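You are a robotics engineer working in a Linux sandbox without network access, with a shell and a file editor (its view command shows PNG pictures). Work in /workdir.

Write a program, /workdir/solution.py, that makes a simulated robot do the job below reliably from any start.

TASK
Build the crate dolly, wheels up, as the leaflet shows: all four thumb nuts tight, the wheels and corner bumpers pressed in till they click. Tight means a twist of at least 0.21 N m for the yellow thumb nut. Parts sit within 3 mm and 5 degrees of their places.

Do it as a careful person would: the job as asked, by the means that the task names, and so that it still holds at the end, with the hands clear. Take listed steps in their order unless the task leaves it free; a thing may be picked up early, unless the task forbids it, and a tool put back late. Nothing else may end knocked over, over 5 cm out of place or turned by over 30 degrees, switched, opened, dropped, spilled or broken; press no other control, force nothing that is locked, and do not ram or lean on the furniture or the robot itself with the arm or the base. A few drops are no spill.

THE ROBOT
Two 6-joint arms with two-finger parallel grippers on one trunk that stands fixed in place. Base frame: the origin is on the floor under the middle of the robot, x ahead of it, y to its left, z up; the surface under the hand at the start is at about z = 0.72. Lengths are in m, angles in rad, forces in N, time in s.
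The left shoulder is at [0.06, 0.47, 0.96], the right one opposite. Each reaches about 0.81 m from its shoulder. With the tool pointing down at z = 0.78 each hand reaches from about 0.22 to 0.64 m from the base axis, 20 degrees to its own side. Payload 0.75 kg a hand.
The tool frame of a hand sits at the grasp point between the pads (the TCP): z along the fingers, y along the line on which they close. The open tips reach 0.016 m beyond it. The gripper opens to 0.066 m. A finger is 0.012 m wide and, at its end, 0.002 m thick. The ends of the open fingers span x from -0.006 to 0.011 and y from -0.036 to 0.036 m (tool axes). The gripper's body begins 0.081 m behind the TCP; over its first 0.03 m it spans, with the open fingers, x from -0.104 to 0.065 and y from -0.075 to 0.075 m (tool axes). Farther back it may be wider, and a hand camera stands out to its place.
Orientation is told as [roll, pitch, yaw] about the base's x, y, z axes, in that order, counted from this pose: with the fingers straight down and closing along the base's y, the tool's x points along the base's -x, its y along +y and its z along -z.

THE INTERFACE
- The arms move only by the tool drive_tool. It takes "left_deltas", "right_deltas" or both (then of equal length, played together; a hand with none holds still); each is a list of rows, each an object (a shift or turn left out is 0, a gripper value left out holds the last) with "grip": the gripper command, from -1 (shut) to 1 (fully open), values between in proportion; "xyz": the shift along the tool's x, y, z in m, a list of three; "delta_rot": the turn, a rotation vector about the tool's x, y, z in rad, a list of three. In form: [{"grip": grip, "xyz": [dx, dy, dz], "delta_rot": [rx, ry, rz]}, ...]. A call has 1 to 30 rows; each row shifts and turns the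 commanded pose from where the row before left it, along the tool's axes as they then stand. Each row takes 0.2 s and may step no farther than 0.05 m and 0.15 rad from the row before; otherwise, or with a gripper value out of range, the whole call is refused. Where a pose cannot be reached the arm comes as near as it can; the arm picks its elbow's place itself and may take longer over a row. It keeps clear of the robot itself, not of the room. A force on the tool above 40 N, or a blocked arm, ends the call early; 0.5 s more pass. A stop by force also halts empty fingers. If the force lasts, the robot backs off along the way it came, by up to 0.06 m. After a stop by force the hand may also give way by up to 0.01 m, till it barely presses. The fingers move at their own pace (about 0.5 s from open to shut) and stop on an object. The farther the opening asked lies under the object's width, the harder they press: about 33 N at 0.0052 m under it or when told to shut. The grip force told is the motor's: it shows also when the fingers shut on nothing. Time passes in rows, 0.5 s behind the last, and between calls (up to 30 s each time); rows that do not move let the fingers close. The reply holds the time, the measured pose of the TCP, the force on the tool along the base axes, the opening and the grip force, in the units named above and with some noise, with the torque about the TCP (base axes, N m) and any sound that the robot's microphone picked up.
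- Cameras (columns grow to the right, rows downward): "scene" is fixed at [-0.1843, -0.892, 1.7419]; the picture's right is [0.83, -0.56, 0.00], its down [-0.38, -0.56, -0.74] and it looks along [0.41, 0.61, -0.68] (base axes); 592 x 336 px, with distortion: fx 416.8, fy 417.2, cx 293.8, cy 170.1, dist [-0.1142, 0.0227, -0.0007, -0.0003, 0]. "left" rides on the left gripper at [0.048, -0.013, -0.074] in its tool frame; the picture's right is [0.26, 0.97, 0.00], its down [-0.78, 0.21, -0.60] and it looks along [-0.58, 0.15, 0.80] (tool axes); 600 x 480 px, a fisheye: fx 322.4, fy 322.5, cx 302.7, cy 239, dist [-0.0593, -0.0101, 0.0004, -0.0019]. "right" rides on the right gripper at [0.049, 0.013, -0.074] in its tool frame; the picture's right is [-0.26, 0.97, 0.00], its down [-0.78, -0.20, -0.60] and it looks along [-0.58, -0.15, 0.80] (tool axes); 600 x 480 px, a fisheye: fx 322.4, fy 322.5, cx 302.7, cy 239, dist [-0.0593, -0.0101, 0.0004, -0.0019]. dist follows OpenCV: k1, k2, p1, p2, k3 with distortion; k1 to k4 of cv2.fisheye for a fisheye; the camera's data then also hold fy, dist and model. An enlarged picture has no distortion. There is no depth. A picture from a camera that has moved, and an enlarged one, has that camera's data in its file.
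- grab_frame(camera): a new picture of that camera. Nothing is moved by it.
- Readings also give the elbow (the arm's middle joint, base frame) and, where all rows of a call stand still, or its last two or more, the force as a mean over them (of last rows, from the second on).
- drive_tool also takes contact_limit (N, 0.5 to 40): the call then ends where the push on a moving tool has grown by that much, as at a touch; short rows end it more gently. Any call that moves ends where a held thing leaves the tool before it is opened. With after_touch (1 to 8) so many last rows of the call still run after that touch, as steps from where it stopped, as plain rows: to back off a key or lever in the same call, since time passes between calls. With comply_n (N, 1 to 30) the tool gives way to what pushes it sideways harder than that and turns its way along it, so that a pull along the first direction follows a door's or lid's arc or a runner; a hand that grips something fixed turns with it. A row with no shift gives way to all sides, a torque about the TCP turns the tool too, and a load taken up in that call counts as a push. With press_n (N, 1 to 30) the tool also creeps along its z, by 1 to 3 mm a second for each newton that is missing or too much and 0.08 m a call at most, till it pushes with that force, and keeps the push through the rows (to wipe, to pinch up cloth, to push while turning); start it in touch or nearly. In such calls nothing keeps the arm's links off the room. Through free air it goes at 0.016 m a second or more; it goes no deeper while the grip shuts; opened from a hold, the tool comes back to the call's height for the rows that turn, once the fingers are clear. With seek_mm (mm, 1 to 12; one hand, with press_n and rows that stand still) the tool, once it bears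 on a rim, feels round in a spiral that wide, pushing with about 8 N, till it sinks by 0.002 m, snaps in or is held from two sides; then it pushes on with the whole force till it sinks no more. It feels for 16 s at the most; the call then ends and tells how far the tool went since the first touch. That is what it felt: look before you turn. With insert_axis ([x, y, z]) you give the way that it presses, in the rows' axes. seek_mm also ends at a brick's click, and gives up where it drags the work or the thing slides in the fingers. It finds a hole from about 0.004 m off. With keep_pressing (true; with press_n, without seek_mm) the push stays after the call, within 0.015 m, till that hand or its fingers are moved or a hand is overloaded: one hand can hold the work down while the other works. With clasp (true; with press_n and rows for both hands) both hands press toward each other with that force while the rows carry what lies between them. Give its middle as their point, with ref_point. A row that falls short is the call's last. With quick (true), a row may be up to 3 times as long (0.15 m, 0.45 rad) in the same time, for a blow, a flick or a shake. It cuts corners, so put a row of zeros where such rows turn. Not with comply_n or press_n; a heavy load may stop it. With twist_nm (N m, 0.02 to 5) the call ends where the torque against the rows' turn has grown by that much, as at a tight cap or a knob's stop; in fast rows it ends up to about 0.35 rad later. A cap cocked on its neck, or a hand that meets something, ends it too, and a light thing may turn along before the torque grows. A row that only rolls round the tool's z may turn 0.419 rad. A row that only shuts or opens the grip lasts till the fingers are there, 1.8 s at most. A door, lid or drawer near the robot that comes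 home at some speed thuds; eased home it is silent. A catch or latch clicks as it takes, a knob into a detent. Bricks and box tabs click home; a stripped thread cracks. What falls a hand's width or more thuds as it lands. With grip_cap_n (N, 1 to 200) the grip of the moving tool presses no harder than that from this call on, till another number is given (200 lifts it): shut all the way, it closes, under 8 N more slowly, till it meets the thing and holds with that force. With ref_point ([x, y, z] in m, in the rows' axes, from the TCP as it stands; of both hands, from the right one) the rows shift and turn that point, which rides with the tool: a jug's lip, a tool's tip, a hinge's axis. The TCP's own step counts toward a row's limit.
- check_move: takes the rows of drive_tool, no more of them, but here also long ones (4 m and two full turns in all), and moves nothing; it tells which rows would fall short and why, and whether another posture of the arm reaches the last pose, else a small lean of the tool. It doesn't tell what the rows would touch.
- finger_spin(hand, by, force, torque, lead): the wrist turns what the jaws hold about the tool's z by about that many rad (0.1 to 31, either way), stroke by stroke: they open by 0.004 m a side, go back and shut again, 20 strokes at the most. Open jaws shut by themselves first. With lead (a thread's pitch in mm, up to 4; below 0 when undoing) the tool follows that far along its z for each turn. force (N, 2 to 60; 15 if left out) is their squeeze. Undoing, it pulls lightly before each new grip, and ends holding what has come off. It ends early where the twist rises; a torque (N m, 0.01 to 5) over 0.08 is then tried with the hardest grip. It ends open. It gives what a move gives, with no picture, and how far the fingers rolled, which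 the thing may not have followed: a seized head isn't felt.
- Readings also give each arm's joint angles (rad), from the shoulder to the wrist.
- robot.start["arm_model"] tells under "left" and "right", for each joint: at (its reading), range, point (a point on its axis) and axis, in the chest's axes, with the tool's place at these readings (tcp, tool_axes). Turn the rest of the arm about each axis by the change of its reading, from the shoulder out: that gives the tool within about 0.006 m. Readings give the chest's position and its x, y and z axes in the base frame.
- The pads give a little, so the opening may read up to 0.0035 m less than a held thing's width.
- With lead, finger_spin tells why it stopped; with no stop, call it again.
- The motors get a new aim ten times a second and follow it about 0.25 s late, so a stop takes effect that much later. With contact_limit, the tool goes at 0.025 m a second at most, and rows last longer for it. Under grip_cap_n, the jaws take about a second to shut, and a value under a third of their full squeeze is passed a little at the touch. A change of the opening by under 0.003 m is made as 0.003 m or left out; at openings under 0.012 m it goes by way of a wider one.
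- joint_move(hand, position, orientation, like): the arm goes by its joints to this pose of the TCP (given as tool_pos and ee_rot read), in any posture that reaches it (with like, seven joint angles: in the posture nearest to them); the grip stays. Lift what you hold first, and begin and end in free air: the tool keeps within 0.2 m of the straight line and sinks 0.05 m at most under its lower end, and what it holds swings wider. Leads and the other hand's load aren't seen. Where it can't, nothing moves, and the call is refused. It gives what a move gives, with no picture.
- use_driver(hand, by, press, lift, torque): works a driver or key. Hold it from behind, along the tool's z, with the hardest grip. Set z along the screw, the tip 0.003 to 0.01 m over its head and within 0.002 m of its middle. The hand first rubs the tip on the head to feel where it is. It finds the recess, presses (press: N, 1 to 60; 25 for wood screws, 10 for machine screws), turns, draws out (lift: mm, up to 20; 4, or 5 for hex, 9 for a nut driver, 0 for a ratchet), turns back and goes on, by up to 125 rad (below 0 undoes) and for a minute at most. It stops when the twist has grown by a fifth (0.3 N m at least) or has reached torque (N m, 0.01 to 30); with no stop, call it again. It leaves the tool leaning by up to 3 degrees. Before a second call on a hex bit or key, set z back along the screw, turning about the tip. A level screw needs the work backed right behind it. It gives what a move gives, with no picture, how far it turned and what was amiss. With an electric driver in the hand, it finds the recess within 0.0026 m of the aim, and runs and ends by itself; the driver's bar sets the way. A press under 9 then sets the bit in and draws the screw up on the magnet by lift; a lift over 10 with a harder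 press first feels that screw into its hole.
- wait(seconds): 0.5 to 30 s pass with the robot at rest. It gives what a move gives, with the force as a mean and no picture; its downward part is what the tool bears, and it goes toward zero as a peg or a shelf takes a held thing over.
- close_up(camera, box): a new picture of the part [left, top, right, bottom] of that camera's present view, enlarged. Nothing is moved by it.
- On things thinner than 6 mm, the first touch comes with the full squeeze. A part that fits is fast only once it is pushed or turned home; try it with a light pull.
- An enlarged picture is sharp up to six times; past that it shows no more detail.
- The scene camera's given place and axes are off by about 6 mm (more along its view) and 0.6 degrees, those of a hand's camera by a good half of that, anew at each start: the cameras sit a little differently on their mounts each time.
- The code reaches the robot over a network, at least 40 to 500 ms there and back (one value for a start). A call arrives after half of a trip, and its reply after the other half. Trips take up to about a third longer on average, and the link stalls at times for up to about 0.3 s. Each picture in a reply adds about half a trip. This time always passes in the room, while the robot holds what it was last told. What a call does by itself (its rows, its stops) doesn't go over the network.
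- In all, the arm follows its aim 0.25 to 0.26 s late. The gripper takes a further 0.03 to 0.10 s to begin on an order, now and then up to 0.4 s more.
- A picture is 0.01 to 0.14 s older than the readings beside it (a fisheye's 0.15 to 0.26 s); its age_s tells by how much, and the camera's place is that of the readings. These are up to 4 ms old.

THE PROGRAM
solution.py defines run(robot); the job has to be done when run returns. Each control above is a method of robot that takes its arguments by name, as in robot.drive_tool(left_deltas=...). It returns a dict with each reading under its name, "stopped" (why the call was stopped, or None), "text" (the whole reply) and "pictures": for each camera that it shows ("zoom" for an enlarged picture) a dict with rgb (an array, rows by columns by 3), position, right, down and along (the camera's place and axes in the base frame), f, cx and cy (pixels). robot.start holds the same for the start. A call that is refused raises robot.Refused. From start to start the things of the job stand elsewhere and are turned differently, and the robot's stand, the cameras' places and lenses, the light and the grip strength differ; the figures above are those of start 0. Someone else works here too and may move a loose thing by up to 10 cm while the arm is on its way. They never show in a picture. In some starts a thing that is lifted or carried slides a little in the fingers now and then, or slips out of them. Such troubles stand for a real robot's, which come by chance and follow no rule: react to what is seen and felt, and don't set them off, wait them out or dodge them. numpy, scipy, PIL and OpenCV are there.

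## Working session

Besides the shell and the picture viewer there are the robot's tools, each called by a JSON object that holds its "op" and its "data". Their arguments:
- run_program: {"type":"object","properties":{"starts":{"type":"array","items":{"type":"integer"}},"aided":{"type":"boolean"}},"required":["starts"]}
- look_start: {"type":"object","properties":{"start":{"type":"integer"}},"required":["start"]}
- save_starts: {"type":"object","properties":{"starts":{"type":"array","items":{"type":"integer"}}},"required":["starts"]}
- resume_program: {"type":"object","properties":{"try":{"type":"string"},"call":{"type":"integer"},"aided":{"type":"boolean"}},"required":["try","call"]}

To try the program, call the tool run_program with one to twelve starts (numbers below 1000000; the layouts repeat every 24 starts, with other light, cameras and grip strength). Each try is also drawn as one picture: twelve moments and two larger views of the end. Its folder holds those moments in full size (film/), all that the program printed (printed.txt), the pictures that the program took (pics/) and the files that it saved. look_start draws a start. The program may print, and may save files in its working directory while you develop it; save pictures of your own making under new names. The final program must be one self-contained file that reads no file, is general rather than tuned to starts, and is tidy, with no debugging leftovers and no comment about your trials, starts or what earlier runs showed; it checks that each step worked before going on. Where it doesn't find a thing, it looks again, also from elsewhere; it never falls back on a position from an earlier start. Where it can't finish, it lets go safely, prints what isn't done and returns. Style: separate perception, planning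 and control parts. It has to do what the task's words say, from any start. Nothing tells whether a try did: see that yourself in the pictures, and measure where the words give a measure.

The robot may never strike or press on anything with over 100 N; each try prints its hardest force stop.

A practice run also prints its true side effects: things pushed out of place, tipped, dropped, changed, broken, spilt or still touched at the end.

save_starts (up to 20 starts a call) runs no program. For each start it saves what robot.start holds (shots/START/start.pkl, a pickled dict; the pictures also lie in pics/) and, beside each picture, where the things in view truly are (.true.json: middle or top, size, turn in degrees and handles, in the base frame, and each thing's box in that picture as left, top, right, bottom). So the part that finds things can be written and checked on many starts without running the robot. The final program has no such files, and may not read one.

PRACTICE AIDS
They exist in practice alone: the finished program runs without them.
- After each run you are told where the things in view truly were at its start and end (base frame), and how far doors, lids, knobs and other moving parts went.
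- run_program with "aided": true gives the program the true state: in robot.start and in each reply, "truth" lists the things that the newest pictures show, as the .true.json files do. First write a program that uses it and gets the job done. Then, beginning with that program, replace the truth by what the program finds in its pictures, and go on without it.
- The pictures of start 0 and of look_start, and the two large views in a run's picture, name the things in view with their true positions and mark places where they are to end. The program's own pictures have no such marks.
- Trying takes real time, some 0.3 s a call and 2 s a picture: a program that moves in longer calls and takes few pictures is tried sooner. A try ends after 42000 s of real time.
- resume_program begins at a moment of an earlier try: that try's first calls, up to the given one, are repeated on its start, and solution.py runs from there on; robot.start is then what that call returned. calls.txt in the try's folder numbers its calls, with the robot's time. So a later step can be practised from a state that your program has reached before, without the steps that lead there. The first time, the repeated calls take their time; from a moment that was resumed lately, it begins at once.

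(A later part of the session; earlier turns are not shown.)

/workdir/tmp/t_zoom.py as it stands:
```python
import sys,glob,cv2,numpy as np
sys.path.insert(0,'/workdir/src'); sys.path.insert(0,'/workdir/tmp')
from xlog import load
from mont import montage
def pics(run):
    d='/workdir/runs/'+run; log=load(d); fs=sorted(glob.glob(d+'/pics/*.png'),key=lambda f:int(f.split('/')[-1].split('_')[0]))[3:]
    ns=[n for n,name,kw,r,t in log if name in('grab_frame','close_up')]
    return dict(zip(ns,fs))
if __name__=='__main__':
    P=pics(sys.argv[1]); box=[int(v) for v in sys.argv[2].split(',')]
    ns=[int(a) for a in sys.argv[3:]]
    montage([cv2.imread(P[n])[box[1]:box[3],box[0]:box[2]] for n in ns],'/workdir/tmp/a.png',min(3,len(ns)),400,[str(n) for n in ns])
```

```bash
cd /workdir; cat src/p9_work.py
```

```text
from p6_sight import *
from p8_plan import *
from contextlib import suppress
# ======================================================================
# Control: the skills
# ======================================================================

class Mover:
    """Takes the hands through free air, one at a time while the other waits at its side."""

    def __init__(self, rig, world):
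        self.rig, self.world = rig, world

    def parking(self, hand):
        return tool_pose(0, 0, (0.3, math.copysign(0.5, hand.chain.shoulder[1]), 0.94))

    def park(self, hand):
        if not hand.parked:
            self.go(hand, self.parking(hand))
            hand.parked = True

    def go(self, hand, goal):
        relief, hand.parked = Relief(self.world), False
        tools = route(hand, hand.tool, goal, relief)
        if not tools:
            legs = route(hand, hand.tool, self.parking(hand), relief), route(hand, self.parking(hand), goal, relief)
            if not all(legs):
                raise Trouble("there is no free way for the hand")
            tools = legs[0] + legs[1]
        hand.trim *= 0.5
        hand.follow(tools, still=2)
        if np.linalg.norm(hand.miss(goal)[:3]) > 14 * MM:
            note("LARGE MISS", hand.miss(goal) * 1000)  #D
            hand.restart()
        note("go", hand.side, len(tools), goal[:3, 3] * 1000, "lean %.0f" % (angle_between(goal[:3, 2], -EZ) / DEG), "q", hand.q * 10, "miss", hand.miss(goal) * 1000)  #D

    def travel(self, hand, goal):
        for other in self.rig.hands.values():
            if other is not hand:
                self.park(other)
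        self.go(hand, goal)

    def hover(self, hand, goal):
        """Travel to a pose from which the hand is to go down."""
        goal = within_reach(hand.chain, goal)
        self.travel(hand, goal)
        hand.settle(goal, within=3.5 * MM, turn_within=0.04, tries=3)

    def rise(self, hand, height):
        hand.move(within_reach(hand.chain, shifted(hand.tool, height * EZ)), step=0.008, free=False)


class Skill:
    def __init__(self, rig, world, sight, mover):
        self.rig, self.world, self.sight, self.mover = rig, world, sight, mover

    def touched_deck(self, hard=False):
        """The deck lies loose: it may have slid a little, or rocked on the blocks."""
        self.rig.belief.loosen("deck", spreads(2, 0.4, 0.008, 0.012) if hard else spreads(0.7, 0.1, 0.002, 0.004))

    def verify(self, view, seat, rise):
        """The pose on the deck of the seat's part, which must show there at about this height."""
        frame, support = self.sight.refit(view, seat.part, spreads(1, 2, 0.015, 0.015),
                                          self.world.deck @ shifted(seat.local, rise * EZ))
        local = inverse(self.world.deck) @ frame
        note("  verify", seat.kind, seat.name, np.array(seat.misfit(local)) * 1000)  #D
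        if support < Sight.GONE or not seat.holds(local):
            self.world.forget(seat.part)
            raise Trouble(f"the {seat.name} {seat.kind} is not on its seat")
        return local


class Carrying(Skill):
    """Picks a part up and puts it on a seat or down at a spot."""

    ENTRIES = {"brace": STUD_HEIGHT, "fork": STUD_HEIGHT - BRACE_THICKNESS, "wheel": 34 * MM, "bumper": PEG_HEIGHT,
               "nut": STUD_HEIGHT - BRACE_THICKNESS - PLATE_THICKNESS}
    TRIES = {"brace": (8, 0.7), "fork": (8, 0.6), "nut": (12, 0.4), "wheel": (4, 0.7), "bumper": (4, 0.7)}
    TAIL_HOLE = np.array([0, STUD - PIN, 0])
    LAG = 3.5 * MM

    def run(self, step):
        self.pick(step.hand, step.part, step.grip, step.turn)
        if step.seat:
            self.insert(step.hand, step.seat)
        else:
            self.put_down(step.hand, step.spot)

    def pick(self, hand, part, grip, turn):
        def goal(rise=0.0):
            return shifted(self.world.frame(part) @ PICK_TURNS[part.kind][turn] @ grip.tool, rise * EZ)

        def find(within):
            if not self.sight.locate(self.sight.look(hand), part, within):
                self.world.forget(part)
                raise Trouble(f"the {part.kind} is no longer there")
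            if pose_costs(hand, part.kind, goal()[None], grip.fingers, relief, slack=4 * MM)[0] == np.inf:
                raise Trouble(f"the {part.kind} lies otherwise than it seemed")

        relief, skewed = Relief(self.world, [part]), turn >= len(SYMMETRIES[part.kind])
        hand.grip(grip.opening + 8 * MM * skewed)
        self.mover.hover(hand, goal(HOVER))
        find(4)
        hand.move(goal(16 * MM), step=0.01)
        find(1.5)
        hand.settle(goal(12 * MM), within=1.2 * MM, weights=(1, 1, 0.4), tries=3)
        hand.move(goal(), step=0.004)
        hand.settle(goal(), within=1 * MM, tries=2)
        note("  at grip", hand.miss(goal()) * 1000)  #D
        hand.grip(0)
        note("  gripped", hand.width * 1000, hand.squeeze)  #D
        if not -(7.5 if part.kind == "bumper" else 4) * MM < hand.width - grip.width < (6 if skewed else 1.5) * MM:
            self.let_go(hand, grip.opening)
            part.score *= 0.8
            raise Trouble(f"the fingers did not close on the {part.kind}")
        self.world.put(part, hand.tool @ inverse(grip.tool) if skewed else self.world.frame(part), hand.side)
        part.local[:3, 3] -= EY * carry(part.local, MIDDLES[part.kind] * (0, 0, 1))[1]
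        hand.load, hand.held_width, part.width = part, min(hand.width, grip.width), grip.width
        self.mover.rise(hand, 30 * MM)

    def let_go(self, hand, opening):
        hand.release(opening)
        hand.load = None
        self.mover.rise(hand, 35 * MM)

    def turned_for(self, hand, carrier, local):
        """Of the poses of the load that look the same as this one, that which suits the hand best."""
        part = hand.load
        costs = grip_costs(hand, part.kind, self.world.carrier_frame(carrier) @ local, Relief(self.world),
                           [Grip(inverse(part.local), part.width)], slack=4 * MM)[0]
        if costs.min() == np.inf:
            raise Trouble(f"the {part.kind} cannot be put there as it is held")
        return local @ SYMMETRIES[part.kind][costs.argmin()]

    def check_hold(self, hand, goal, within):
        """Look at the load and the deck, and make sure that the load can go on as it is now held."""
        part, held = hand.load, hand.load.local
        view = self.sight.look_at_deck(hand)
        hand.check_load()
        if not self.sight.locate_load(view, within):
            raise Trouble(f"the {part.kind} does not show in the hand")
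        if np.linalg.norm(twist_between(held, part.local)[3:]) > 0.15:
            note("  SWUNG", twist_between(held, part.local) * 1000)  #D
            self.mover.rise(hand, 18 * MM)
        if pose_costs(hand, part.kind, goal(0)[None], finger_points(hand.width), Relief(self.world), 5 * MM)[0] == np.inf:
            raise Trouble(f"the {part.kind} has slid too far in the hand")

    def approach(self, hand, carrier, local):
        """Bring the load over its place; gives the tool's pose for any height over that."""
        local = self.turned_for(hand, carrier, local)

        def goal(rise):
            return self.world.carrier_frame(carrier) @ shifted(local, rise * EZ) @ inverse(hand.load.local)

        self.mover.hover(hand, goal(HOVER))
        return goal

    def insert(self, hand, seat):
        """Try round the seat in a growing spiral, and against the drift that the misses show.

        A fork is aimed a little short, as a tail that catches swings up between the pads and slides outwards.
        """
        def aimed(rise):
            return shifted(goal(rise), self.world.deck[:3, :3] @ (offset - drift))

        part, clicks = hand.load, self.rig.clicks
        entry, rest = self.ENTRIES[seat.kind], UNFASTENED[seat.kind] * (seat.kind == "nut")
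        tries, spacing = self.TRIES[seat.kind]
        drift = -0.4 * MM * seat.local[:3, 1] * (seat.kind == "fork")
        goal = self.approach(hand, "deck", seat.local)
        self.check_hold(hand, goal, 3)
        for attempt in range(tries):
            offset = spacing * MM * math.sqrt(attempt) * about_z(2.4 * attempt)[:, 0]
            hand.move(aimed(entry + 5 * MM), step=0.006, free=not attempt)
            self.check_hold(hand, goal, 1.5 if attempt else 0.8)
            if not self.line_up(hand, aimed, seat):
                continue
            if self.enter(hand, aimed, seat, rest):
                break
            note("  MISS", attempt, "offset", offset * 1000, "drift", drift * 1000, "landing", self.landing(part, seat) * 1000)  #D
            drift = np.clip(drift + 0.4 * (self.landing(part, seat) - offset) * (1, 1, 0), -1.5 * MM, 1.5 * MM)
        else:
            raise Trouble(f"the {seat.name} {seat.kind} does not go on")
        self.world.seat(part, seat, rest)
        seat.done |= self.rig.clicks > clicks
        self.let_go(hand, part.width + 13 * MM)
        self.touched_deck(hard=seat.kind in PRESS_OPENINGS)
        self.verify(self.sight.look_at_deck(hand), seat, rest)

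    def on_deck(self, part):
        return inverse(self.world.deck) @ self.world.frame(part)

    def landing(self, part, seat):
        """On the deck: how far the hole that goes on first is from its place."""
        hole = self.TAIL_HOLE * (seat.kind == "fork")
        return carry(self.on_deck(part), hole) - carry(seat.local, hole)

    def line_up(self, hand, goal, seat):
        """Settle just over the seat; tells whether the load is near enough to go down."""
        tool = goal(self.ENTRIES[seat.kind] + 2.3 * MM)
        point = carry(hand.load.local, self.TAIL_HOLE * (seat.kind == "fork"))
        hand.settle(tool, within=0.6 * MM, turn_within=0.01, weights=(1, 1, 0.3), tries=6, point=point)
        note("  lined up", hand.miss(tool, point) * 1000)  #D
        return np.linalg.norm(hand.miss(tool, point)[:2]) < 2 * MM

    def enter(self, hand, goal, seat, rest):
        """Go down from just over the seat; tells whether the load has reached its rest."""
        height = self.ENTRIES[seat.kind]
        if seat.kind == "fork":
            if not self.hook_tail(hand, goal, seat):
                return False
            height -= 5 * MM
        self.lower(hand, goal, seat, height - 5.5 * MM, rest)
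        self.check_hold(hand, goal, 1.5)
        note("  down", np.array(seat.misfit(self.on_deck(hand.load))) * 1000, hand.force)  #D
        return seat.holds(self.on_deck(hand.load), slack=1.8)

    def hook_tail(self, hand, goal, seat):
        """Sway the hole in a fork's tail down over its stud; tells whether it went on."""
        frame, entry = self.world.deck @ seat.local, self.ENTRIES["fork"]
        depths = np.arange(-1, 7.1, 0.5)
        sways = np.interp(depths, (2, 3, 4.5, 6, 7), (0, 1.3, -1.3, 1.3, 0)) * MM / (PIN - STUD)
        hand.follow([twisted(goal(entry - depth * MM), np.r_[0, 0, 0, sway * frame[:3, 2]], frame[:3, 3])
                     for depth, sway in zip(depths, sways)], free=False)
        self.touched_deck()
        self.check_hold(hand, goal, 1.6)
        landing = self.landing(hand.load, seat)
        note("  hooked", landing * 1000, np.array(seat.misfit(self.on_deck(hand.load))) * 1000, hand.force)  #D
        return landing[2] < entry - 2.2 * MM and math.hypot(*landing[:2]) < 3 * MM

    def lower(self, hand, goal, seat, first, rest):
        """Go down in stages as far as the load follows; for a wheel or a bumper that does not, feel for the way in."""
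        def lag(rise):
            return self.on_deck(hand.load)[2, 3] - seat.local[2, 3] - rise

        last = rest - 3 * MM
        for rise in np.linspace(first, last, math.ceil((first - last) / (8 * MM)) + 1):
            if lag(rise) > 0:
                hand.move(goal(rise), step=0.002, free=False)
            note("  lower", rise * 1000, "lag", lag(rise) * 1000, hand.force)  #D
            if lag(max(rise, rest)) > self.LAG and seat.kind in PRESS_OPENINGS:
                hand.seek(-self.world.deck[:3, 2])
                note("  SEEK", lag(rise) * 1000, (self.on_deck(hand.load) - seat.local)[:2, 3] * 1000, hand.force)  #D
                self.touched_deck(hard=True)
                if lag(max(rise, rest)) < self.LAG:
                    dragged = self.landing(hand.load, seat) * (1, 1, 0)
                    self.rig.belief.frames["deck"] = self.world.deck @ pose(0.7 * dragged)
            if lag(max(rise, rest)) > self.LAG:
                break
        self.touched_deck()

    def put_down(self, hand, spot):
        part = hand.load
        goal = self.approach(hand, spot.carrier, spot.local)
        view = self.sight.look_at_deck(hand) if spot.carrier == "deck" else self.sight.look(hand)
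        hand.check_load()
        self.sight.locate_load(view, 3)
        if strain(hand.chain, goal(0), 5 * MM) == np.inf:
            raise Trouble(f"the {part.kind} has slid too far in the hand")
        hand.move(goal(10 * MM), step=0.008)
        hand.settle(goal(8 * MM), within=1.2 * MM, weights=(1, 1, 0.4), tries=3)
        hand.move(goal(-2 * MM), step=0.003, free=False)
        self.world.put(part, self.world.frame(part), spot.carrier)
        part.regrips += 1
        self.let_go(hand, part.width + 13 * MM)
        if not self.sight.locate(self.sight.look(hand), part, 3):
            self.world.forget(part)

    def abandon(self, hand):
        """Lower the load, turned as it is, at the lowest place nearby, and let go."""
        part, relief = hand.load, Relief(self.world)
        points = np.vstack([carry(part.local, PART_POINTS[part.kind]), finger_points(hand.width), BODY_POINTS[hand.side]])
        shifts = table_grid(0.02, (-0.1, -0.1), (0.11, 0.11)).reshape(-1, 3) * (1, 1, 0)
        tools = np.array([shifted(hand.tool, shift) for shift in shifts])
        tools[:, 2, 3] -= relief.gaps(tools, points, Relief.ROOMY)
        fitting = np.isfinite(strain(hand.chain, tools, 6 * MM)) & self.world.over_mat(tools[:, :3, 3], -0.03)
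        tool = tools[np.argmin(tools[:, 2, 3] + 0.1 * np.linalg.norm(shifts, axis=1) + ~fitting)]
        with suppress(Trouble):
            self.mover.travel(hand, within_reach(hand.chain, shifted(tool, 25 * MM * EZ)))
        with suppress(Trouble):
            hand.move(shifted(hand.tool, -relief.gaps(hand.tool, points, Relief.TIGHT) * EZ), step=0.005, free=False)
        self.world.forget(part)
        self.let_go(hand, part.width + 13 * MM)


class Nudging(Skill):
    """Tips a fallen fork over with the shut fingers."""

    def run(self, step):
        hand, part = step.hand, step.part
        hand.grip(FULL_WIDTH)
        self.mover.hover(hand, shifted(self.world.frame(part) @ step.start, HOVER * EZ))
        found = self.sight.locate(self.sight.look(hand), part, 4)
        start, end = self.world.frame(part) @ step.start, self.world.frame(part) @ step.end
        self.world.forget(part)
        if found:
            hand.grip(0)
            hand.move(shifted(start, 15 * MM * EZ), step=0.008)
            hand.settle(shifted(start, 12 * MM * EZ), within=1.5 * MM, tries=3)
            hand.move(start, step=0.004)
            hand.move(end, step=0.003, free=False)
            self.mover.rise(hand, 50 * MM)


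class Screwing(Skill):
    """Runs a nut down with the wrist, stroke by stroke, till the wrist feels it grow tight."""

    PITCH, OPENING, UNSURE = 1.25 * MM, 42 * MM, 2.2 * MM
    ROLL, LONG_STEP, SHORT_STEP = 2.7, 0.3, 0.08
    SEATED = 0.2
    TIGHT = {1: 0.48, 2: 0.41, 4: 0.36}

    def run(self, step):
        hand, seat = step.hand, step.seat
        hand.grip(self.OPENING)
        self.mover.hover(hand, self.tool(hand, seat, -self.ROLL, HOVER))
        self.measure(hand, seat)
        hand.move(self.tool(hand, seat, -self.ROLL, 14 * MM), step=0.01)
        height, stalls = self.measure(hand, seat), 0
        hand.settle(self.tool(hand, seat, -self.ROLL, 12 * MM), within=1.5 * MM, weights=(1, 1, 0.4), tries=3)
        hand.move(self.tool(hand, seat, -self.ROLL), step=0.004)
        while stalls < 3 and not self.stroke(hand, seat, height):
            hand.settle(self.tool(hand, seat, self.ROLL), within=2.5 * MM, turn_within=0.2, tries=2)
            hand.follow(self.turning(hand, seat, self.ROLL, -self.ROLL), quick=True)
            before, height = height, self.measure(hand, seat)
            stalls += before - height < 0.25 * self.PITCH
        self.mover.rise(hand, 35 * MM)
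        seat.leeway += 0.5 * MM
        if stalls == 3 or self.measure(hand, seat) > 1.8 * MM + seat.leeway:
            seat.part.twists = []
            raise Trouble(f"the {seat.name} nut does not run home")
        seat.done = True

    def measure(self, hand, seat):
        """How far the nut still is above its seat."""
        local = self.verify(self.sight.look_at_deck(hand), seat, seat.misfit(seat.part.local)[1])
        seat.part.local = shifted(seat.local, max(0, seat.misfit(local)[1]) * EZ)
        return seat.misfit(local)[1]

    def tool(self, hand, seat, roll, rise=0.0):
        """The tool round the nut, with the last joint at this angle."""
        frame = self.world.deck @ shifted(seat.part.local, rise * EZ)
        return frame @ spinning_pose((hand.chain.solve(frame @ spinning_pose(0))[5] - roll) / DEG)

    def turning(self, hand, seat, start, end, sink=0.0):
        shares = np.linspace(0, 1, math.ceil(abs(end - start) / 0.4) + 1)[1:]
        return [self.tool(hand, seat, start + share * (end - start), -sink * share) for share in shares]

    def stroke(self, hand, seat, height):
        """Grip the nut and turn it, at one go as far as it is sure to run free; tells whether it is tight."""
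        roll = np.clip((height - self.UNSURE) / self.PITCH * 2 * math.pi - self.ROLL, -self.ROLL, self.ROLL)
        hand.settle(self.tool(hand, seat, -self.ROLL), within=0.9 * MM, turn_within=0.015, tries=3)
        hand.grip(0)
        note("  on nut", hand.width * 1000, hand.miss(self.tool(hand, seat, -self.ROLL)) * 1000)  #D
        try:
            if roll > -self.ROLL:
                hand.follow(self.turning(hand, seat, -self.ROLL, roll, 1 * MM), free=False, force=-2 * EZ, quick=True)
                note("  free", roll, hand.miss(self.tool(hand, seat, roll)) * 1000, hand.force, -hand.torque[2] * -1)  #D
            return self.tighten(hand, seat, roll)
        finally:
            hand.release(self.OPENING)
            self.touched_deck(hard=roll < self.ROLL)

    def tighten(self, hand, seat, roll):
        """Turn by feel to the end of the stroke, bearing down so that the deck stays; tells whether it is tight."""
        twists, deck, turned = seat.part.twists, self.world.deck, 0.0
        step = self.SHORT_STEP
        while roll < self.ROLL:
            roll = min(roll + step, self.ROLL)
            hand.follow([self.tool(hand, seat, roll, -1 * MM)], free=False, force=-(10 + 8 * ramp(turned, 0.01, 0.05)) * EZ)
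            twists.append(-hand.torque @ hand.tool[:3, 2])
            note("  turn %.2f lag %.0f twist %.2f" % (roll, (hand.goal - hand.q)[5] * 1000, twists[-1]), hand.force, hand.width * 1000, hand.miss(self.tool(hand, seat, roll))[:3] * 1000)  #D
            if twists[-1] > self.SEATED:
                self.touched_deck()
                self.rig.belief.loosen_about("deck", self.world.frame(seat.part)[:3, 3], 0.3 * step)
                self.sight.look_at_deck(hand)
                turned = -twist_between(deck, self.world.deck)[5]
                note("  turned", turned * 1000)  #D
            if self.is_tight(twists, turned):
                return True
            step = self.SHORT_STEP if max(twists[-2:]) > self.SEATED else self.LONG_STEP
        return False

    def is_tight(self, twists, turned):
        """By the hardest twists felt, or by the deck's going round with the nut."""
        return (any(np.greater(twists, twist).sum() >= count for count, twist in self.TIGHT.items())
                or turned > 0.06 and max(twists) > 0.39 - 0.7 * turned)


class Pressing(Skill):
    """Presses a wheel or a bumper home with the fingertips till it clicks."""

    FORCES = (10, 17, 23, 28, 32, 36)
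    MOST_FORCE, MOST_PRESSES = 33, 3

    def run(self, step):
        hand, seat = step.hand, step.seat

        def goal(rise):
            return self.world.deck @ pose(seat.local[:3, 3] + rise * EZ) @ step.tool

        hand.grip(PRESS_OPENINGS[seat.kind])
        self.mover.hover(hand, goal(20 * MM))
        self.verify(self.sight.look_at_deck(hand), seat, 0.0)
        hand.settle(goal(5 * MM), within=1 * MM, weights=(1, 1, 0.4), tries=4)
        hand.move(goal(0), step=0.003, free=False)
        clicks = self.rig.clicks
        for force in self.FORCES:
            hand.follow([goal(0)], free=False, force=-force * self.world.deck[:3, 2], point=(TIP_MIDDLE, 0, TIP))
            note("  press", force, hand.force, hand.torque, "miss", hand.miss(goal(0), (TIP_MIDDLE, 0, TIP)) * 1000, self.rig.clicks - clicks)  #D
            if self.rig.clicks > clicks or hand.force[2] > self.MOST_FORCE:
                break
        seat.done = self.rig.clicks > clicks
        hand.move(goal(0), step=0.01, free=False)
        self.touched_deck(hard=True)
        self.mover.rise(hand, 25 * MM)
        if not seat.done:
            seat.silent_presses += 1
            seat.done = seat.silent_presses >= self.MOST_PRESSES
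            raise Trouble(f"the {seat.name} {seat.kind} has not clicked")


class Shifting(Skill):
    """Moves the deck with both hands by its near pegs, with that edge raised over the blocks."""

    TILT, PEG_WIDTH, OPENING = 0.11, 11.4 * MM, 30 * MM

    def run(self, step):
        world, hands = self.world, list(self.rig.hands.values())
        for hand in hands:
            self.mover.park(hand)
        for hand in hands:
            self.reach(hand, peg_hold(hand, step.pitch))
        self.rig.drive({hand: [] for hand in hands}, 0, 0)
        note("  pegs", [hand.width * 1000 for hand in hands])  #D
        holds = {hand: inverse(world.deck) @ hand.tool for hand in hands}
        start = self.station(holds)
        try:
            if any(abs(hand.width - self.PEG_WIDTH) > 3 * MM for hand in hands):
                raise Trouble("the fingers did not close on the pegs")
            self.lead(holds, lifted_deck(start, self.TILT), 0.004)
            self.lead(holds, lifted_deck(step.station, self.TILT), 0.006)
            self.lead(holds, lifted_deck(2 * np.array(step.station) - self.station(holds), self.TILT), 0.002)
        finally:
            self.set_down(holds)

    def reach(self, hand, hold):
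        def goal(rise):
            return self.world.deck @ shifted(hold, rise * EZ)

        hand.grip(self.OPENING)
        self.mover.go(hand, within_reach(hand.chain, goal(HOVER)))
        self.sight.look_at_deck(hand)
        hand.move(goal(16 * MM), step=0.008)
        self.sight.look_at_deck(hand)
        hand.settle(goal(14 * MM), within=1.2 * MM, tries=3)
        hand.move(goal(0), step=0.004)
        hand.settle(goal(0), within=1 * MM, tries=2)

    def station(self, holds):
        """Where the deck is on the mat, by the hands that hold it."""
        return np.mean([(inverse(self.world.mat) @ hand.tool @ inverse(hold))[:2, 3] for hand, hold in holds.items()], axis=0)

    def lead(self, holds, local, step):
        frames = line(self.world.deck, self.world.mat @ local, step, 0.012)
        self.rig.belief.frames["deck"] = frames[-1]
        self.rig.drive({hand: hand.aims([frame @ hold for frame in frames]) for hand, hold in holds.items()})
        note("  lead", self.station(holds) * 1000, [(hand.miss(frames[-1] @ hold) * 1000, hand.force) for hand, hold in holds.items()])  #D

    def set_down(self, holds):
        station = self.station(holds)
        resting = resting_deck(station)
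        self.lead(holds, twisted(resting, np.r_[0, 0, -1 * MM, 0, 0, 0]), 0.004)
        self.rig.drive({hand: [hand.relaxed()] for hand in holds}, 1, self.OPENING)
        self.rig.belief.place("deck", self.world.mat @ resting, spreads(3, 1, 0.012, 0.01))
        for hand in holds:
            self.mover.rise(hand, 50 * MM)
        for hand in holds:
            self.sight.look_at_deck(hand)
        note("  deck at", twist_between(resting, inverse(self.world.mat) @ self.world.deck) * 1000, "from", station * 1000)  #D
```

```bash
cd /workdir; cat src/p6_sight.py; cat src/p4b_world.py
```

```text
from p0_base import *
from p1b_kit import *
from p3_view import *
from p4b_world import *
from p5_hand import *
# ======================================================================
# Perception: finding the deck and the parts
# ======================================================================

TABLE_LOW, TABLE_HIGH = np.array([0.225, -0.70]), np.array([0.80, 0.64])


def table_grid(cell, low=TABLE_LOW, high=TABLE_HIGH):
    xs, ys = np.meshgrid(np.arange(low[0], high[0], cell), np.arange(low[1], high[1], cell), indexing="ij")
    return np.stack([xs, ys, np.full_like(xs, MAT_TOP)], -1)


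def rectangles(votes, grid, half, rim, yaws):
    """For each yaw: the best match and its pose, for a rectangle with votes for it inside and against it on its rim."""
    cell, reach = grid[1, 0, 0] - grid[0, 0, 0], math.hypot(*half) + 2 * rim
    around = table_grid(cell, (-reach, -reach), (reach + cell / 2,) * 2)
    for yaw in yaws:
        beyond = (np.abs(around @ about_z(yaw * DEG))[..., :2] - half).max(-1)
        pattern = np.where(beyond < 0, 1, np.where(beyond < rim, -1, 0)).astype(np.float32)
        match = cv2.filter2D(np.float32(votes), -1, pattern / np.abs(pattern).sum(), borderType=cv2.BORDER_CONSTANT)
        yield match.max(), pose(grid.reshape(-1, 3)[match.argmax()], about_z(yaw * DEG))


def best_of(scored):
    return max(scored, key=lambda item: item[0], default=(0.0, None))


def find_deck(views):
    """The pose of the blue rectangle of the deck's size."""
    grid = table_grid(5 * MM, TABLE_LOW - 0.08) + DECK_THICKNESS * EZ
    votes, voters = np.zeros(grid.shape[:2]), np.zeros(grid.shape[:2])
    for view in views:
        pixels = view.project(grid)
        blue = view.sample(view.colour("blue"), pixels)
        seen = view.sees(grid.reshape(-1, 3)).reshape(blue.shape)
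        seen &= (blue > 0.5) | (view.sample(view.tone, pixels).mean(2) > 4.2)
        votes += seen * (2 * blue - 1)
        voters += seen
    return best_of(rectangles(votes / np.maximum(voters, 1), grid, DECK_HALF, 0.035, range(-45, 46, 3)))[1]


def resting(kind, tilts, turns, period=2 * math.pi, axis=EY):
    """Poses of a part that lies on the plane z = 0 with its middle over the origin."""
    points = SHAPES[kind].edges[:, :3]
    middle = (points.min(0) + points.max(0)) / 2
    poses = []
    for tilt in tilts:
        for yaw in np.arange(turns) * period / turns:
            axes = about_z(yaw) @ turn(axis * tilt * DEG)
            poses.append(pose(np.r_[-(axes @ middle)[:2], -(points @ axes[2]).min()], axes))
    return poses


class Looks:
    """How to find one kind of part: its colour, the size and height of that patch, and the ways it may lie."""

    def __init__(self, colour, size, height, least, shown, reach=0.0, level=(), leaning=(), fallen=()):
        self.colour, self.size, self.height, self.least, self.shown = colour, size, height, least, shown
        self.level, self.leaning, self.fallen = level, leaning, fallen
        self.shifts = table_grid(3.6 * MM, (-reach, -reach), (reach + MM,) * 2).reshape(-1, 3) * (1, 1, 0)


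LOOKS = {
    "brace": Looks("light", 0.02, 0.010, 0.9, 0.45),
    "fork": Looks("brass", 0.018, 0.012, 0.25, 0.38, 0.036, resting("fork", [0], 36),
                  fallen=resting("fork", [90, -90], 24) + resting("fork", [147], 24, axis=EX)),
    "nut": Looks("yellow", 0.013, 0.014, 0.3, 0.45, 0.011, resting("nut", [0], 1), resting("nut", [36], 12),
                 resting("nut", [90], 10)),
    "wheel": Looks("red", 0.015, 0.027, 0.1, 0.45, 0.018,
                   resting("wheel", [0], 1) + resting("wheel", [90], 12, math.pi), resting("wheel", [30], 10)),
    "bumper": Looks("dark", 0.016, 0.013, 0.7, 0.6, 0.011, resting("bumper", [0], 1), resting("bumper", [15], 8),
                    resting("bumper", [90], 10)),
}
FACES = {"nut": ((NUT_HEIGHT, 6 * MM), np.arange(6.2, 11.5, 0.4) * MM),
         "bumper": ((BUMPER_HEIGHT, 0.0), np.arange(4, 10, 0.4) * MM)}
SWINGS = {"brace": 0.08 * np.arange(1, 5), "fork": 0.2 * np.arange(1, 5)}


def is_overturned(view, kind, frame):
    """Whether a level nut or bumper shows its other face than this pose has it; only the underside bears a ring."""
    if kind not in FACES or abs(frame[2, 2]) < 0.9 or distance(frame[:3, 3], view.eye) > 0.24:
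        return False
    (top, underside), radii = FACES[kind]
    upright = frame[2, 2] > 0
    points = carry(frame, [circle(radius, top if upright else underside, 32) for radius in radii])
    tone = view.sample(view.tone, view.project(points)).mean(2)
    steps = np.abs(tone[4:] - tone[:-4]).max(0)[view.sees(points[-1])]
    return len(steps) > 12 and (np.median(steps) > 0.08) == upright


def spreads(along, up, lean, yaw):
    return np.array([along * MM, along * MM, up * MM, lean, lean, yaw])


class Sight:
    """Takes pictures with the hands and keeps the belief and the world up to date with them."""

    PLAIN, SHOWN, FAINT, GONE = 0.43, 0.36, 0.29, 0.2
    RANGE = 0.36

    def __init__(self, rig, world):
        self.rig, self.belief, self.world = rig, rig.belief, world
        self.calibrated = set()
        for side, hand in rig.hands.items():
            view = View(rig.robot.start["pictures"][side])
            hand.given_mount = hand.mount = inverse(read_pose(rig.robot.start, side)) @ view.frame

    def take(self, hand, picture=None):
        view = View(picture or self.rig.robot.grab_frame(camera=hand.side)["pictures"][hand.side])
        hand.note(view.frame @ inverse(hand.given_mount))
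        self.place(hand, view)
        return view

    def place(self, hand, view):
        tool = hand.tool
        view.frame, view.hand = tool @ hand.mount, hand
        view.blockers = finger_bodies(tool, hand.width + 0.5 * MM, 2.5 * MM)

    def calibrate(self, view):
        """Find how the camera sits on its mount from where it shows the fingers."""
        hand = view.hand
        view.frame, view.blockers = hand.mount, []
        fit = fit_bodies(view, finger_bodies(np.eye(4), hand.width, -0.3 * MM), hand.mount[:3, 3],
                         spreads(3, 3, 0.004, 0.004))
        note("calibrate", hand.side, fit.support, fit.twist * 1000)  #D
        if fit.support > self.SHOWN:
            hand.mount = inverse(fit.motion) @ hand.mount
            self.calibrated.add(hand.side)
        self.place(hand, view)

    def anchor(self, view, name, doubt=3):
        """Fit the mat or the deck, and learn from it where it and the hand are."""
        seated = [part for part in self.world.parts if part.seat] if name == "deck" else []
        bodies = [self.world.body(name), *(self.world.body(part, weight=0.4) for part in seated)]
        others = self.world.bodies(2.5 * MM, without=(name, *seated))
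        hand, pivot = view.hand, view.hand.tool[:3, 3]
        fit = fit_bodies(view, bodies, pivot, np.linalg.cholesky(self.belief.spread(hand.side, name, pivot, doubt)), others)
        if fit.count < 40 or fit.support < self.SHOWN:
            note("  anchor", name, "FAILED", fit.support, fit.count) if fit.count >= 40 else None  #D
            return False
        used = self.belief.learn(hand.side, name, fit)  #D
        #R self.belief.learn(hand.side, name, fit)
        note("  anchor", name, fit.support, fit.count, fit.twist * 1000, "doubt %d" % used if used else "")  #D
        self.place(hand, view)
        return True

    def look(self, hand):
        view = self.take(hand)
        if hand.side not in self.calibrated and not hand.load:
            self.calibrate(view)
        view.shows_deck, view.shows_mat = self.anchor(view, "deck"), self.anchor(view, "mat")
        return view

    def look_at_deck(self, hand):
        """A look that must find the deck, even if it has been pushed a little."""
        view = self.look(hand)
        if not view.shows_deck:
            self.belief.loosen("deck", spreads(4, 1, 0.01, 0.03))
            if not self.anchor(view, "deck", doubt=8):
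                self.world.deck_found = False
                raise Trouble("the deck is not where it was")
        return view

    def refit(self, view, part, spread, frame=None):
        """The part's pose near the given or the known one, and the share of its outline that bears it out."""
        frame = self.world.frame(part) if frame is None else frame
        fit = fit_bodies(view, [Body(SHAPES[part.kind], frame)], carry(frame, MIDDLES[part.kind]), spread,
                         self.world.bodies(without=(part,)))
        note("  refit", part.kind, fit.support, fit.count, fit.twist * 1000)  #D
        show(view, part.kind, [Body(SHAPES[part.kind], fit.motion @ frame)], self.world.bodies(without=(part,)))  #D
        return fit.motion @ frame, fit.support * (fit.count > 15)

    def on_level_ground(self, kind, frame):
        points = carry(frame, PART_POINTS[kind])
        return np.ptp(self.world.ground(points)) < 1 * MM and not self.world.over_deck(points).any()

    def levelled(self, kind, frame):
        """The pose, put right if the part lies almost level on level ground."""
        for way in (EZ, -EZ, unit(frame[:3, 2] * (1, 1, 0)))[:3 if kind == "wheel" else 2]:
            if angle_between(frame[:3, 2], way) < 0.1:
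                frame = twisted(frame, np.r_[0, 0, 0, turn_vector(turn_onto(frame[:3, 2], way))], carry(frame, MIDDLES[kind]))
                gap = carry(frame, SHAPES[kind].edges[:, :3])[:, 2].min() - self.world.ground(frame[:3, 3])
                return shifted(frame, -gap * EZ) if abs(gap) < 5 * MM else frame
        return frame

    def right_way_up(self, view, kind, frame, support, others):
        """The pose that was fitted, or that of the part turned over if the view shows it so."""
        if support < self.PLAIN or not is_overturned(view, kind, frame):
            return frame
        note("  OVERTURNED", kind, frame[:3, 3] * 1000, frame[2, 2])  #D
        frame = self.levelled(kind, frame @ pose((0, 0, FACES[kind][0][0]), DOWN))
        return self.rated(view, kind, frame, others, spreads(4, 2, 0.03, 0.03))[1]

    def locate(self, view, part, within):
        """Refit a loose part that the hand is to take; False if it is not there."""
        frame = self.world.frame(part)
        if self.on_level_ground(part.kind, frame) or part.kind == "brace":
            spread = spreads(within, 0.4 * within + 0.5, 0.01, 0.015 * within)
            frame, support = self.refit(view, part, spread, self.levelled(part.kind, frame))
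        else:
            frame, support = self.refit(view, part, spreads(within, 0.5 * within + 0.5, 0.03 * within, 0.015 * within))
        if support > self.FAINT:
            self.world.put(part, self.right_way_up(view, part.kind, frame, support, self.world.bodies(without=(part,))))
        return support > self.FAINT

    def locate_load(self, view, within):
        """Refit the part in the hand, which can only have slid or swung between the pads; False if it does not show."""
        part, tool = view.hand.load, view.hand.tool

        def fitted(within, swing=0.0):
            frame = twisted(self.world.frame(part), np.r_[0, 0, 0, swing * tool[:3, 1]], carry(tool, PADS))
            spread = np.zeros((6, 6))
            spread[:3, :3] = tool[:3, :3] * np.array([within, 0.6, within]) * MM
            spread[3:, 3:] = tool[:3, :3] * np.array([0.015, 0.025 * within, 0.012])
            spread[:3, 3:] = np.cross(spread[3:, 3:].T, carry(frame, MIDDLES[part.kind]) - tool[:3, 3]).T
            frame, support = self.refit(view, part, spread, frame)
            return support - 0.08 * (swing != 0), frame

        support, frame = fitted(within)
        if support < self.PLAIN:
            swings = SWINGS.get(part.kind, 0.25 * np.arange(1, 6))
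            support, frame = best_of([(support + 0.02, frame), fitted(3 * within),
                                      *(fitted(3, swing) for swing in (*swings, *-swings))])
        if support > self.FAINT:
            self.world.put(part, frame, view.hand.side)
        return support > self.FAINT

    def share_seen(self, view, kind, frame, others):
        """How much of a part at this pose nothing hides."""
        return view.sees(carry(frame, SHAPES[kind].outline(carry(inverse(frame), view.eye))[0][::5]), others).mean()

    def from_above(self, view, kind, others=()):
        """A grid over the table, the cells that are seen, and how far each stands out in this kind's colour."""
        looks, cell = LOOKS[kind], 4 * MM
        middle = np.clip(view.eye[:2], TABLE_LOW, TABLE_HIGH)
        grid = table_grid(cell, np.maximum(TABLE_LOW - 0.04, middle - 0.36), np.minimum(TABLE_HIGH, middle + 0.36))
        grid[..., 2] = self.world.ground(grid) + looks.height
        seen = view.sees(grid.reshape(-1, 3), others).reshape(grid.shape[:2]).astype(np.float32)
        colour = view.sample(view.colour(looks.colour), view.project(grid))
        inner, outer = (cv2.GaussianBlur(colour * seen, (0, 0), size) / (cv2.GaussianBlur(seen, (0, 0), size) + 1e-3)
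                        for size in (0.5 * looks.size / cell, 1.8 * looks.size / cell))
        return grid, seen, (inner - outer) * seen

    def patches(self, view, kind):
        """Places on the table that stand out in the colour of this kind of part."""
        grid, _, contrast = self.from_above(view, kind)
        peaks = (contrast > LOOKS[kind].least) & (contrast >= cv2.dilate(contrast, np.ones((9, 9), np.uint8)))
        peaks &= (carry(inverse(self.world.mat), grid)[..., 0] < MAT_HALF[0] + 0.075) & (grid[..., 0] > TABLE_LOW[0])
        return grid[peaks][np.argsort(-contrast[peaks])]

    def find_brace(self, view):
        """The score and the pose of a bar of a brace's size that is light, or that hides the blue of the deck."""
        grid, seen, contrast = self.from_above(view, "brace", self.world.bodies(5 * MM, without=("deck",)))
        hides_deck = (0.6 - view.sample(view.colour("blue"), view.project(grid))) * seen * self.world.over_deck(grid)
        bars = [frame for votes in (np.clip(contrast, -0.5, 0.5), hides_deck) for _, frame in
                sorted(rectangles(votes, grid, BRACE_HALF, 0.012, range(0, 180, 3)), key=lambda bar: -bar[0])[:2]]
        spread = np.array([6 * MM, 20 * MM, 6 * MM, 0.05, 0.2, 0.03])
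        return best_of(self.rated(view, "brace", shifted(frame, -4 * MM * EZ), self.world.bodies(),
                                  np.kron(np.eye(2), frame[:3, :3]) * spread) for frame in bars)

    def rated(self, view, kind, frame, others, spread, search=True):
        """The score and the pose of the best fit near this pose."""
        fit = fit_bodies(view, [Body(SHAPES[kind], frame)], carry(frame, MIDDLES[kind]), spread, others, search)
        return fit.support * min(1, 1.3 * self.share_seen(view, kind, fit.motion @ frame, others)), fit.motion @ frame

    def best_pose(self, view, kind, ground, rests, others):
        """The best fit of a part that lies near this point in one of these ways."""
        shifts, trials = LOOKS[kind].shifts, []
        for rest in rests:
            frame = shifted(rest, ground)
            outline = Outline(view, [Body(SHAPES[kind], frame)], spacing=5.0)
            if len(outline) > 10:
                outline.thin_out(70, np.random.default_rng(0))
                moves = view.project(outline.points[:, None] + shifts) - outline.pixels[:, None]
                scores = outline.scores(moves.astype(np.float32), 4)
                trials.append((scores.max(), shifted(frame, shifts[scores.argmax()])))
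        frames = [frame for _, frame in sorted(trials, key=lambda trial: -trial[0])[:3]]
        tight, wide = spreads(3.2, 1.5, 0.03, 0.1), spreads(3.2, 4, 0.12, 0.1)
        return best_of(self.rated(view, kind, frame, others, tight if self.on_level_ground(kind, frame) else wide, False)
                       for frame in frames)

    def identify(self, view, kind, point, without, thorough):
        """The score and the pose of a part of this kind near the point: on the ground, or on top of something."""
        looks, world = LOOKS[kind], self.world
        others = [body for body in world.bodies(without=without) if distance(body.frame[:2, 3], point[:2]) < 0.3]
        at_edge = world.over_mat(point, 0.03) and not world.over_mat(point, -0.03)
        ways = [(looks.level, 0.0), (looks.leaning, 0.03), (looks.fallen, 0.07)][:3 if thorough else 1 + at_edge]
        best = (0.0, None)
        for lift in (0, 10, 26)[:3 if thorough and world.over_deck(point) else 1]:
            ground = point + (view.eye - point) * lift * MM / (view.eye - point)[2] - looks.height * EZ
            for rests, handicap in ways:
                if best[0] < looks.shown + 0.25 and (handicap == 0 or best[0] > 0.1):
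                    score, frame = self.best_pose(view, kind, ground, rests, others)
                    best = best_of([best, (score - handicap - 0.002 * lift, frame)])
        return best[0], self.right_way_up(view, kind, best[1], best[0], others)

    def recheck(self, view, part):
        """Refit a loose part that should be in plain view, and forget it if it is not there."""
        frame = self.world.frame(part)
        if distance(frame[:3, 3], view.eye) > 0.8 * self.RANGE or not (view.shows_deck or view.shows_mat):
            return
        share = self.share_seen(view, part.kind, frame, self.world.bodies(without=(part,)))
        if share > 0.75:
            frame, support = self.refit(view, part, spreads(4, 1.5, 0.02, 0.04))
            if support < self.GONE:
                note("FORGET", part.kind, frame[:3, 3] * 1000)  #D
                self.world.forget(part)
            elif support * share > 0.85 * part.score:
                self.world.put(part, frame)
                part.score = max(part.score, support * share)

    def admit(self, kind, score, frame):
        """Add a part that was found, unless a surer one is in that place."""
        world, new, part = self.world, Body(SHAPES[kind], frame), Part(kind, "mat", frame, score)
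        world.put(part, frame)
        seats = [seat for seat in world.seats
                 if part.carrier == "deck" and seat.kind == kind and not seat.part and seat.holds(part.local)]
        rivals = [other for other in (world.loose() if seats else world.parts) if other not in world.held() and min(
            new.distance(carry(world.frame(other), CORES[other.kind])).min(),
            world.body(other).distance(carry(frame, CORES[kind])).min()) < 0]
        if any(other.seat or other.score - LOOKS[other.kind].shown > score - LOOKS[kind].shown for other in rivals):
            return
        world.parts = [other for other in world.parts if other not in rivals] + [part]
        note("ADMIT", kind, score, frame[:3, 3] * 1000, "tilt %.0f" % (angle_between(frame[:3, 2], EZ) / DEG), [seat.name for seat in seats])  #D
        for seat in seats:
            world.seat(part, seat, max(0, seat.misfit(part.local)[1]) * (kind == "nut"))

    def on_seats(self, view, kind):
        """The fits of parts that may sit unknown on their seats."""
        for seat in self.world.seats:
            frame = self.world.deck @ seat.local
            if seat.kind == kind and not seat.part and distance(frame[:3, 3], view.eye) < 0.8 * self.RANGE:
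                yield best_of(self.rated(view, kind, shifted(frame, rise * EZ), self.world.bodies(),
                                         spreads(1, 2, 0.015, 0.015)) for rise in {0.0, UNFASTENED[kind]})

    def sightings(self, view, kind, thorough):
        """The scores and the poses of what may be parts of this kind that are not surely known yet."""
        world = self.world
        if thorough:
            yield from self.on_seats(view, kind)
        if kind == "brace":
            yield self.find_brace(view)
            return
        for point in self.patches(view, kind):
            unsure = [part for part in world.loose() if part.score < LOOKS[part.kind].shown + 0.12]
            known = [world.body(part, -1 * MM if thorough and part.kind != kind else 5 * MM)
                     for part in world.parts if part not in unsure]
            if kind == "bumper":
                known.append(Body(SHAPES["fixtures"], world.mat, 8 * MM))
            if distance(point, view.eye) < self.RANGE and view.sees(point[None], known)[0]:
                yield self.identify(view, kind, point, unsure, thorough)

    def scan(self, view, kinds=KINDS[1:], thorough=False):
        """Bring the list of parts up to date with a view."""
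        for part in self.world.loose():
            self.recheck(view, part)
        for kind in kinds:
            for score, frame in self.sightings(view, kind, thorough):
                if score > LOOKS[kind].shown and frame[0, 3] > TABLE_LOW[0] + 0.01:
                    self.admit(kind, score, frame)

    def place_deck_and_mat(self, pictures):
        """A first guess from the start's pictures: the deck on the mat, and the braces on their blocks."""
        views = [self.take(hand, pictures[side]) for side, hand in self.rig.hands.items()]
        deck = find_deck([*views, View(pictures["scene"])])
        self.belief.place("deck", deck, spreads(15, 0.3, 0.001, 0.04))
        self.belief.place("mat", deck @ inverse(DECK_HOME), spreads(3, 0.3, 0.0005, 0.005))
        self.belief.tie("mat", "deck", (1, 1, 0, 0, 0, 1))
        for side in (1, -1):
            self.world.parts.append(Part("brace", "mat", pose((BLOCK_X, side * BRACE_HOME, BLOCK_HEIGHT)), 0.6))
from p0_base import *
from p1b_kit import *
# ======================================================================
# The state of the job: parts, seats, and what carries them
# ======================================================================

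KINDS = ("brace", "fork", "nut", "wheel", "bumper")
UNFASTENED = {"brace": 0.0, "fork": 0.0, "nut": 7.5 * MM, "wheel": 1 * MM, "bumper": 1 * MM}
COUNTS = {"brace": 2, "fork": 4, "nut": 4, "wheel": 4, "bumper": 4}


class Part:
    """A part at a pose on the mat or the deck, or in a hand."""

    def __init__(self, kind, carrier, local, score=0.0):
        self.kind, self.carrier, self.local, self.score = kind, carrier, local, score
        self.seat, self.width, self.regrips = None, 0.0, 0
        self.twists = []


class Seat:
    """A place on the deck for a part; a nut or a wheel goes onto the fork of its host seat."""

    def __init__(self, kind, name, local, host=None):
        self.kind, self.name, self.local, self.host = kind, name, local, host
        self.part, self.done, self.leeway, self.silent_presses = None, False, 0.0, 0
        self.is_handle = kind == "bumper" and local[0, 3] < 0

    def misfit(self, local):
        """How far a part at this pose on the deck is from the seat: sideways, upwards, and in angle."""
        shift, axes = local[:3, 3] - self.local[:3, 3], self.local[:3, :3].T @ local[:3, :3]
        lean, yaw = angle_between(axes[:, 2], EZ), math.atan2(axes[1, 0], axes[0, 0])
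        lean = min(lean, math.pi - lean) if self.kind == "wheel" else lean
        yaw = {"brace": wrapped(yaw, math.pi), "fork": yaw}.get(self.kind, 0)
        return math.hypot(*shift[:2]), shift[2], math.hypot(lean, yaw)

    def holds(self, local, slack=1.0):
        """Whether a part at this pose is on the seat, if not yet fastened."""
        aside, rise, angle = self.misfit(local)
        return aside < 3 * MM * slack and -3 * MM * slack < rise < UNFASTENED[self.kind] + 2.5 * MM and angle < 0.12 * slack


def make_seats():
    rows = {1: "far", -1: "near"}
    seats = [Seat("brace", rows[sx], pose((sx * ROW, 0, 0))) for sx in rows]
    for sx, sy in CORNERS:
        name = rows[sx] + (" left" if sy > 0 else " right")
        fork = Seat("fork", name, pose((sx * ROW, sy * PIN, BRACE_THICKNESS), about_z((1 - sy) * math.pi / 2)))
        seats += [fork,
                  Seat("nut", name, pose((sx * ROW, sy * STUD, BRACE_THICKNESS + PLATE_THICKNESS)), fork),
                  Seat("wheel", name, fork.local @ pose((0, 0, AXLE_HEIGHT), Z_TO_X), fork),
                  Seat("bumper", name, pose((sx * PEG_X, sy * PEG_Y, 0)))]
    return seats


class World:
    def __init__(self, belief):
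        self.belief = belief
        self.parts = []
        self.seats = make_seats()
        self.last_seen = {}
        self.deck_found = True

    @property
    def mat(self):
        return self.belief.frames["mat"]

    @property
    def deck(self):
        return self.belief.frames["deck"]

    def carrier_frame(self, carrier):
        if carrier in self.belief.frames:
            return self.belief.frames[carrier]
        return self.belief.true_tool(carrier, self.belief.angles[carrier])

    def frame(self, part):
        return self.carrier_frame(part.carrier) @ part.local

    def put(self, part, frame, carrier=None):
        part.carrier = carrier or ("deck" if self.over_deck(frame[:3, 3]) else "mat")
        part.local = inverse(self.carrier_frame(part.carrier)) @ frame

    def forget(self, part):
        self.unseat(part)
        self.parts.remove(part)
        self.last_seen[part.kind] = self.frame(part)[:3, 3]

    def seat(self, part, seat, rise=0.0):
        part.carrier, part.local = "deck", shifted(seat.local, rise * EZ)
        part.seat, seat.part, seat.done = seat, part, seat.kind in ("brace", "fork")

    def unseat(self, part):
        if part.seat:
            part.seat.part, part.seat.done, part.seat = None, False, None

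    def missing(self, kind):
        return COUNTS[kind] - sum(part.kind == kind for part in self.parts)

    def loose(self, kind=None):
        return [p for p in self.parts if not p.seat and p.carrier in ("mat", "deck") and kind in (None, p.kind)]

    def stages(self):
        """The open seats in the leaflet's order; last come the near pegs, by which the deck is moved."""
        stages = [[seat for seat in self.seats if (seat.kind, seat.is_handle, seat.done) == (kind, last, False)]
                  for kind in KINDS for last in (False, True)]
        return [seats for seats in stages if seats]

    def held(self):
        return [part for part in self.parts if part.carrier not in ("mat", "deck")]

    def over_deck(self, points):
        local = carry(inverse(self.deck), points)
        return (np.abs(local[..., :2]) < DECK_HALF).all(-1)

    def over_mat(self, points, margin=0.0):
        return (np.abs(carry(inverse(self.mat), points)[..., :2]) < MAT_HALF + margin).all(-1)

    def ground(self, points):
        """The height of the table, the mat or the deck under these points."""
        flat = np.asarray(points)[..., :2]
        deck, mat = (frame[2, 3] - (flat - frame[:2, 3]) @ frame[:2, 2] / frame[2, 2] for frame in (self.deck, self.mat))
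        level = np.concatenate([flat, mat[..., None]], -1)
        return np.where(self.over_deck(level), deck, mat - MAT_THICKNESS * ~self.over_mat(level))

    def body(self, thing, margin=-0.3 * MM, weight=1.0):
        if thing in ("mat", "deck"):
            return Body(SHAPES[thing], self.belief.frames[thing], margin, weight)
        return Body(SHAPES[thing.kind], self.frame(thing), margin, weight)

    def bodies(self, margin=0.0, without=()):
        return [self.body(thing, margin) for thing in ("deck", *self.parts) if thing not in without]
```

```bash
cd /workdir/tmp; cat t_stuck.py; cat off.py; python3 t_stuck.py 022_start61:218 022_start68:158
```

```text
import sys,pickle,glob; sys.path.insert(0,'/workdir/src')
from p10_job import *
np.set_printoptions(precision=0,suppress=True,linewidth=200)
def last(run,n=None):
    f=sorted(glob.glob(f'/workdir/runs/{run}/s*.pkl'))[-1] if n is None else f'/workdir/runs/{run}/s{n:04d}.pkl'
    return pickle.load(open(f,'rb'))
if __name__=='__main__':
  for a in sys.argv[1:]:
    a=a.split(':'); job=last(a[0],int(a[1]) if len(a)>1 else None); w=job.world; P=job.planner
    print(a,'mat',w.mat[:2,3]*1000,'station',np.array(P.station)*1000,'target',P.target,'open',[(s.kind,s.name,bool(s.part)) for s in w.stages()[0]])
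    print('  ',' '.join('%s%s%s%s'%(p.kind[:2],p.carrier[0],(p.local[:3,3]*1000).round().astype(int).tolist(),'r%d'%p.regrips if p.regrips else '') for p in w.loose()).replace(', ',','))
    st=P.next_step(w.stages()); print('   ->',describe(st))
import sys,glob,pickle,json,time
sys.path.insert(0,'/workdir/src'); sys.path.insert(0,'/workdir/tmp')
from p10_job import *
import devlog
from xlog import load
from dev import overlay
from mont import montage
from t_zoom import pics
cv2.setNumThreads(1)
class Fake:
    def grab_frame(s,camera): return {'pictures':{camera:s.pic}}
def pic(f):
    p=json.load(open(f[:-4]+'.json')); p['rgb']=cv2.imread(f)[:,:,::-1].copy(); return p
def talk(on=True): devlog.S.f=sys.stdout if on else None
def views(run,first,last,look=True):
    d='/workdir/runs/'+run; P=pics(run)
    cks=[int(f[-8:-4]) for f in glob.glob(d+'/s[0-9]*.pkl')]
    k=max(c for c in cks if c<first); job=pickle.load(open(d+'/s%04d.pkl'%k,'rb')); job.rig.robot=r=Fake()
    for n,name,kw,rep,t in load(d):
        if k<n<=last:
            if name=='grab_frame':
                if kw['camera']=='scene': continue
                r.pic=pic(P[n]); v=job.sight.look(job.rig.hands[kw['camera']])
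                if n>=first: yield n,job,v
            elif 'left_width' in rep: job.rig.read(rep)
def at(run,call):
    return list(views(run,call,call))[-1][1:]
def over(view,kind,frame): return overlay(view,[Body(SHAPES[kind],frame)],())
def tilt(f): return angle_between(f[:3,2],EZ)/DEG
['022_start61', '218'] mat [ 449. -128.] station [39. -0.] target None open [('fork', 'far left', False)]
   num[-65,-326,-1] whm[15,-328,25] num[40,-424,-3] bum[-147,-365,0] bum[130,-408,-1] whm[105,-328,25] whm[107,316,20] bum[105,394,0] num[-201,270,-7] whm[-68,334,19] bum[-144,413,-2] fom[-49,418,0] num[181,480,-8] brm[-191,90,-19]
   -> None
['022_start68', '158'] mat [443.  23.] station [40.  0.] target None open [('fork', 'far left', False), ('fork', 'near left', False)]
   whm[111,-315,21] num[-65,-325,-1] bum[-118,-370,-2] num[30,-424,-2] whm[207,-327,12] bum[100,-415,-2] bum[23,411,-1] bum[82,364,-1] num[-196,239,-7] fom[-147,435,-4] num[-53,507,-6] fom[-149,432,-9] whm[-36,430,13] whm[161,321,19]
   -> None
```

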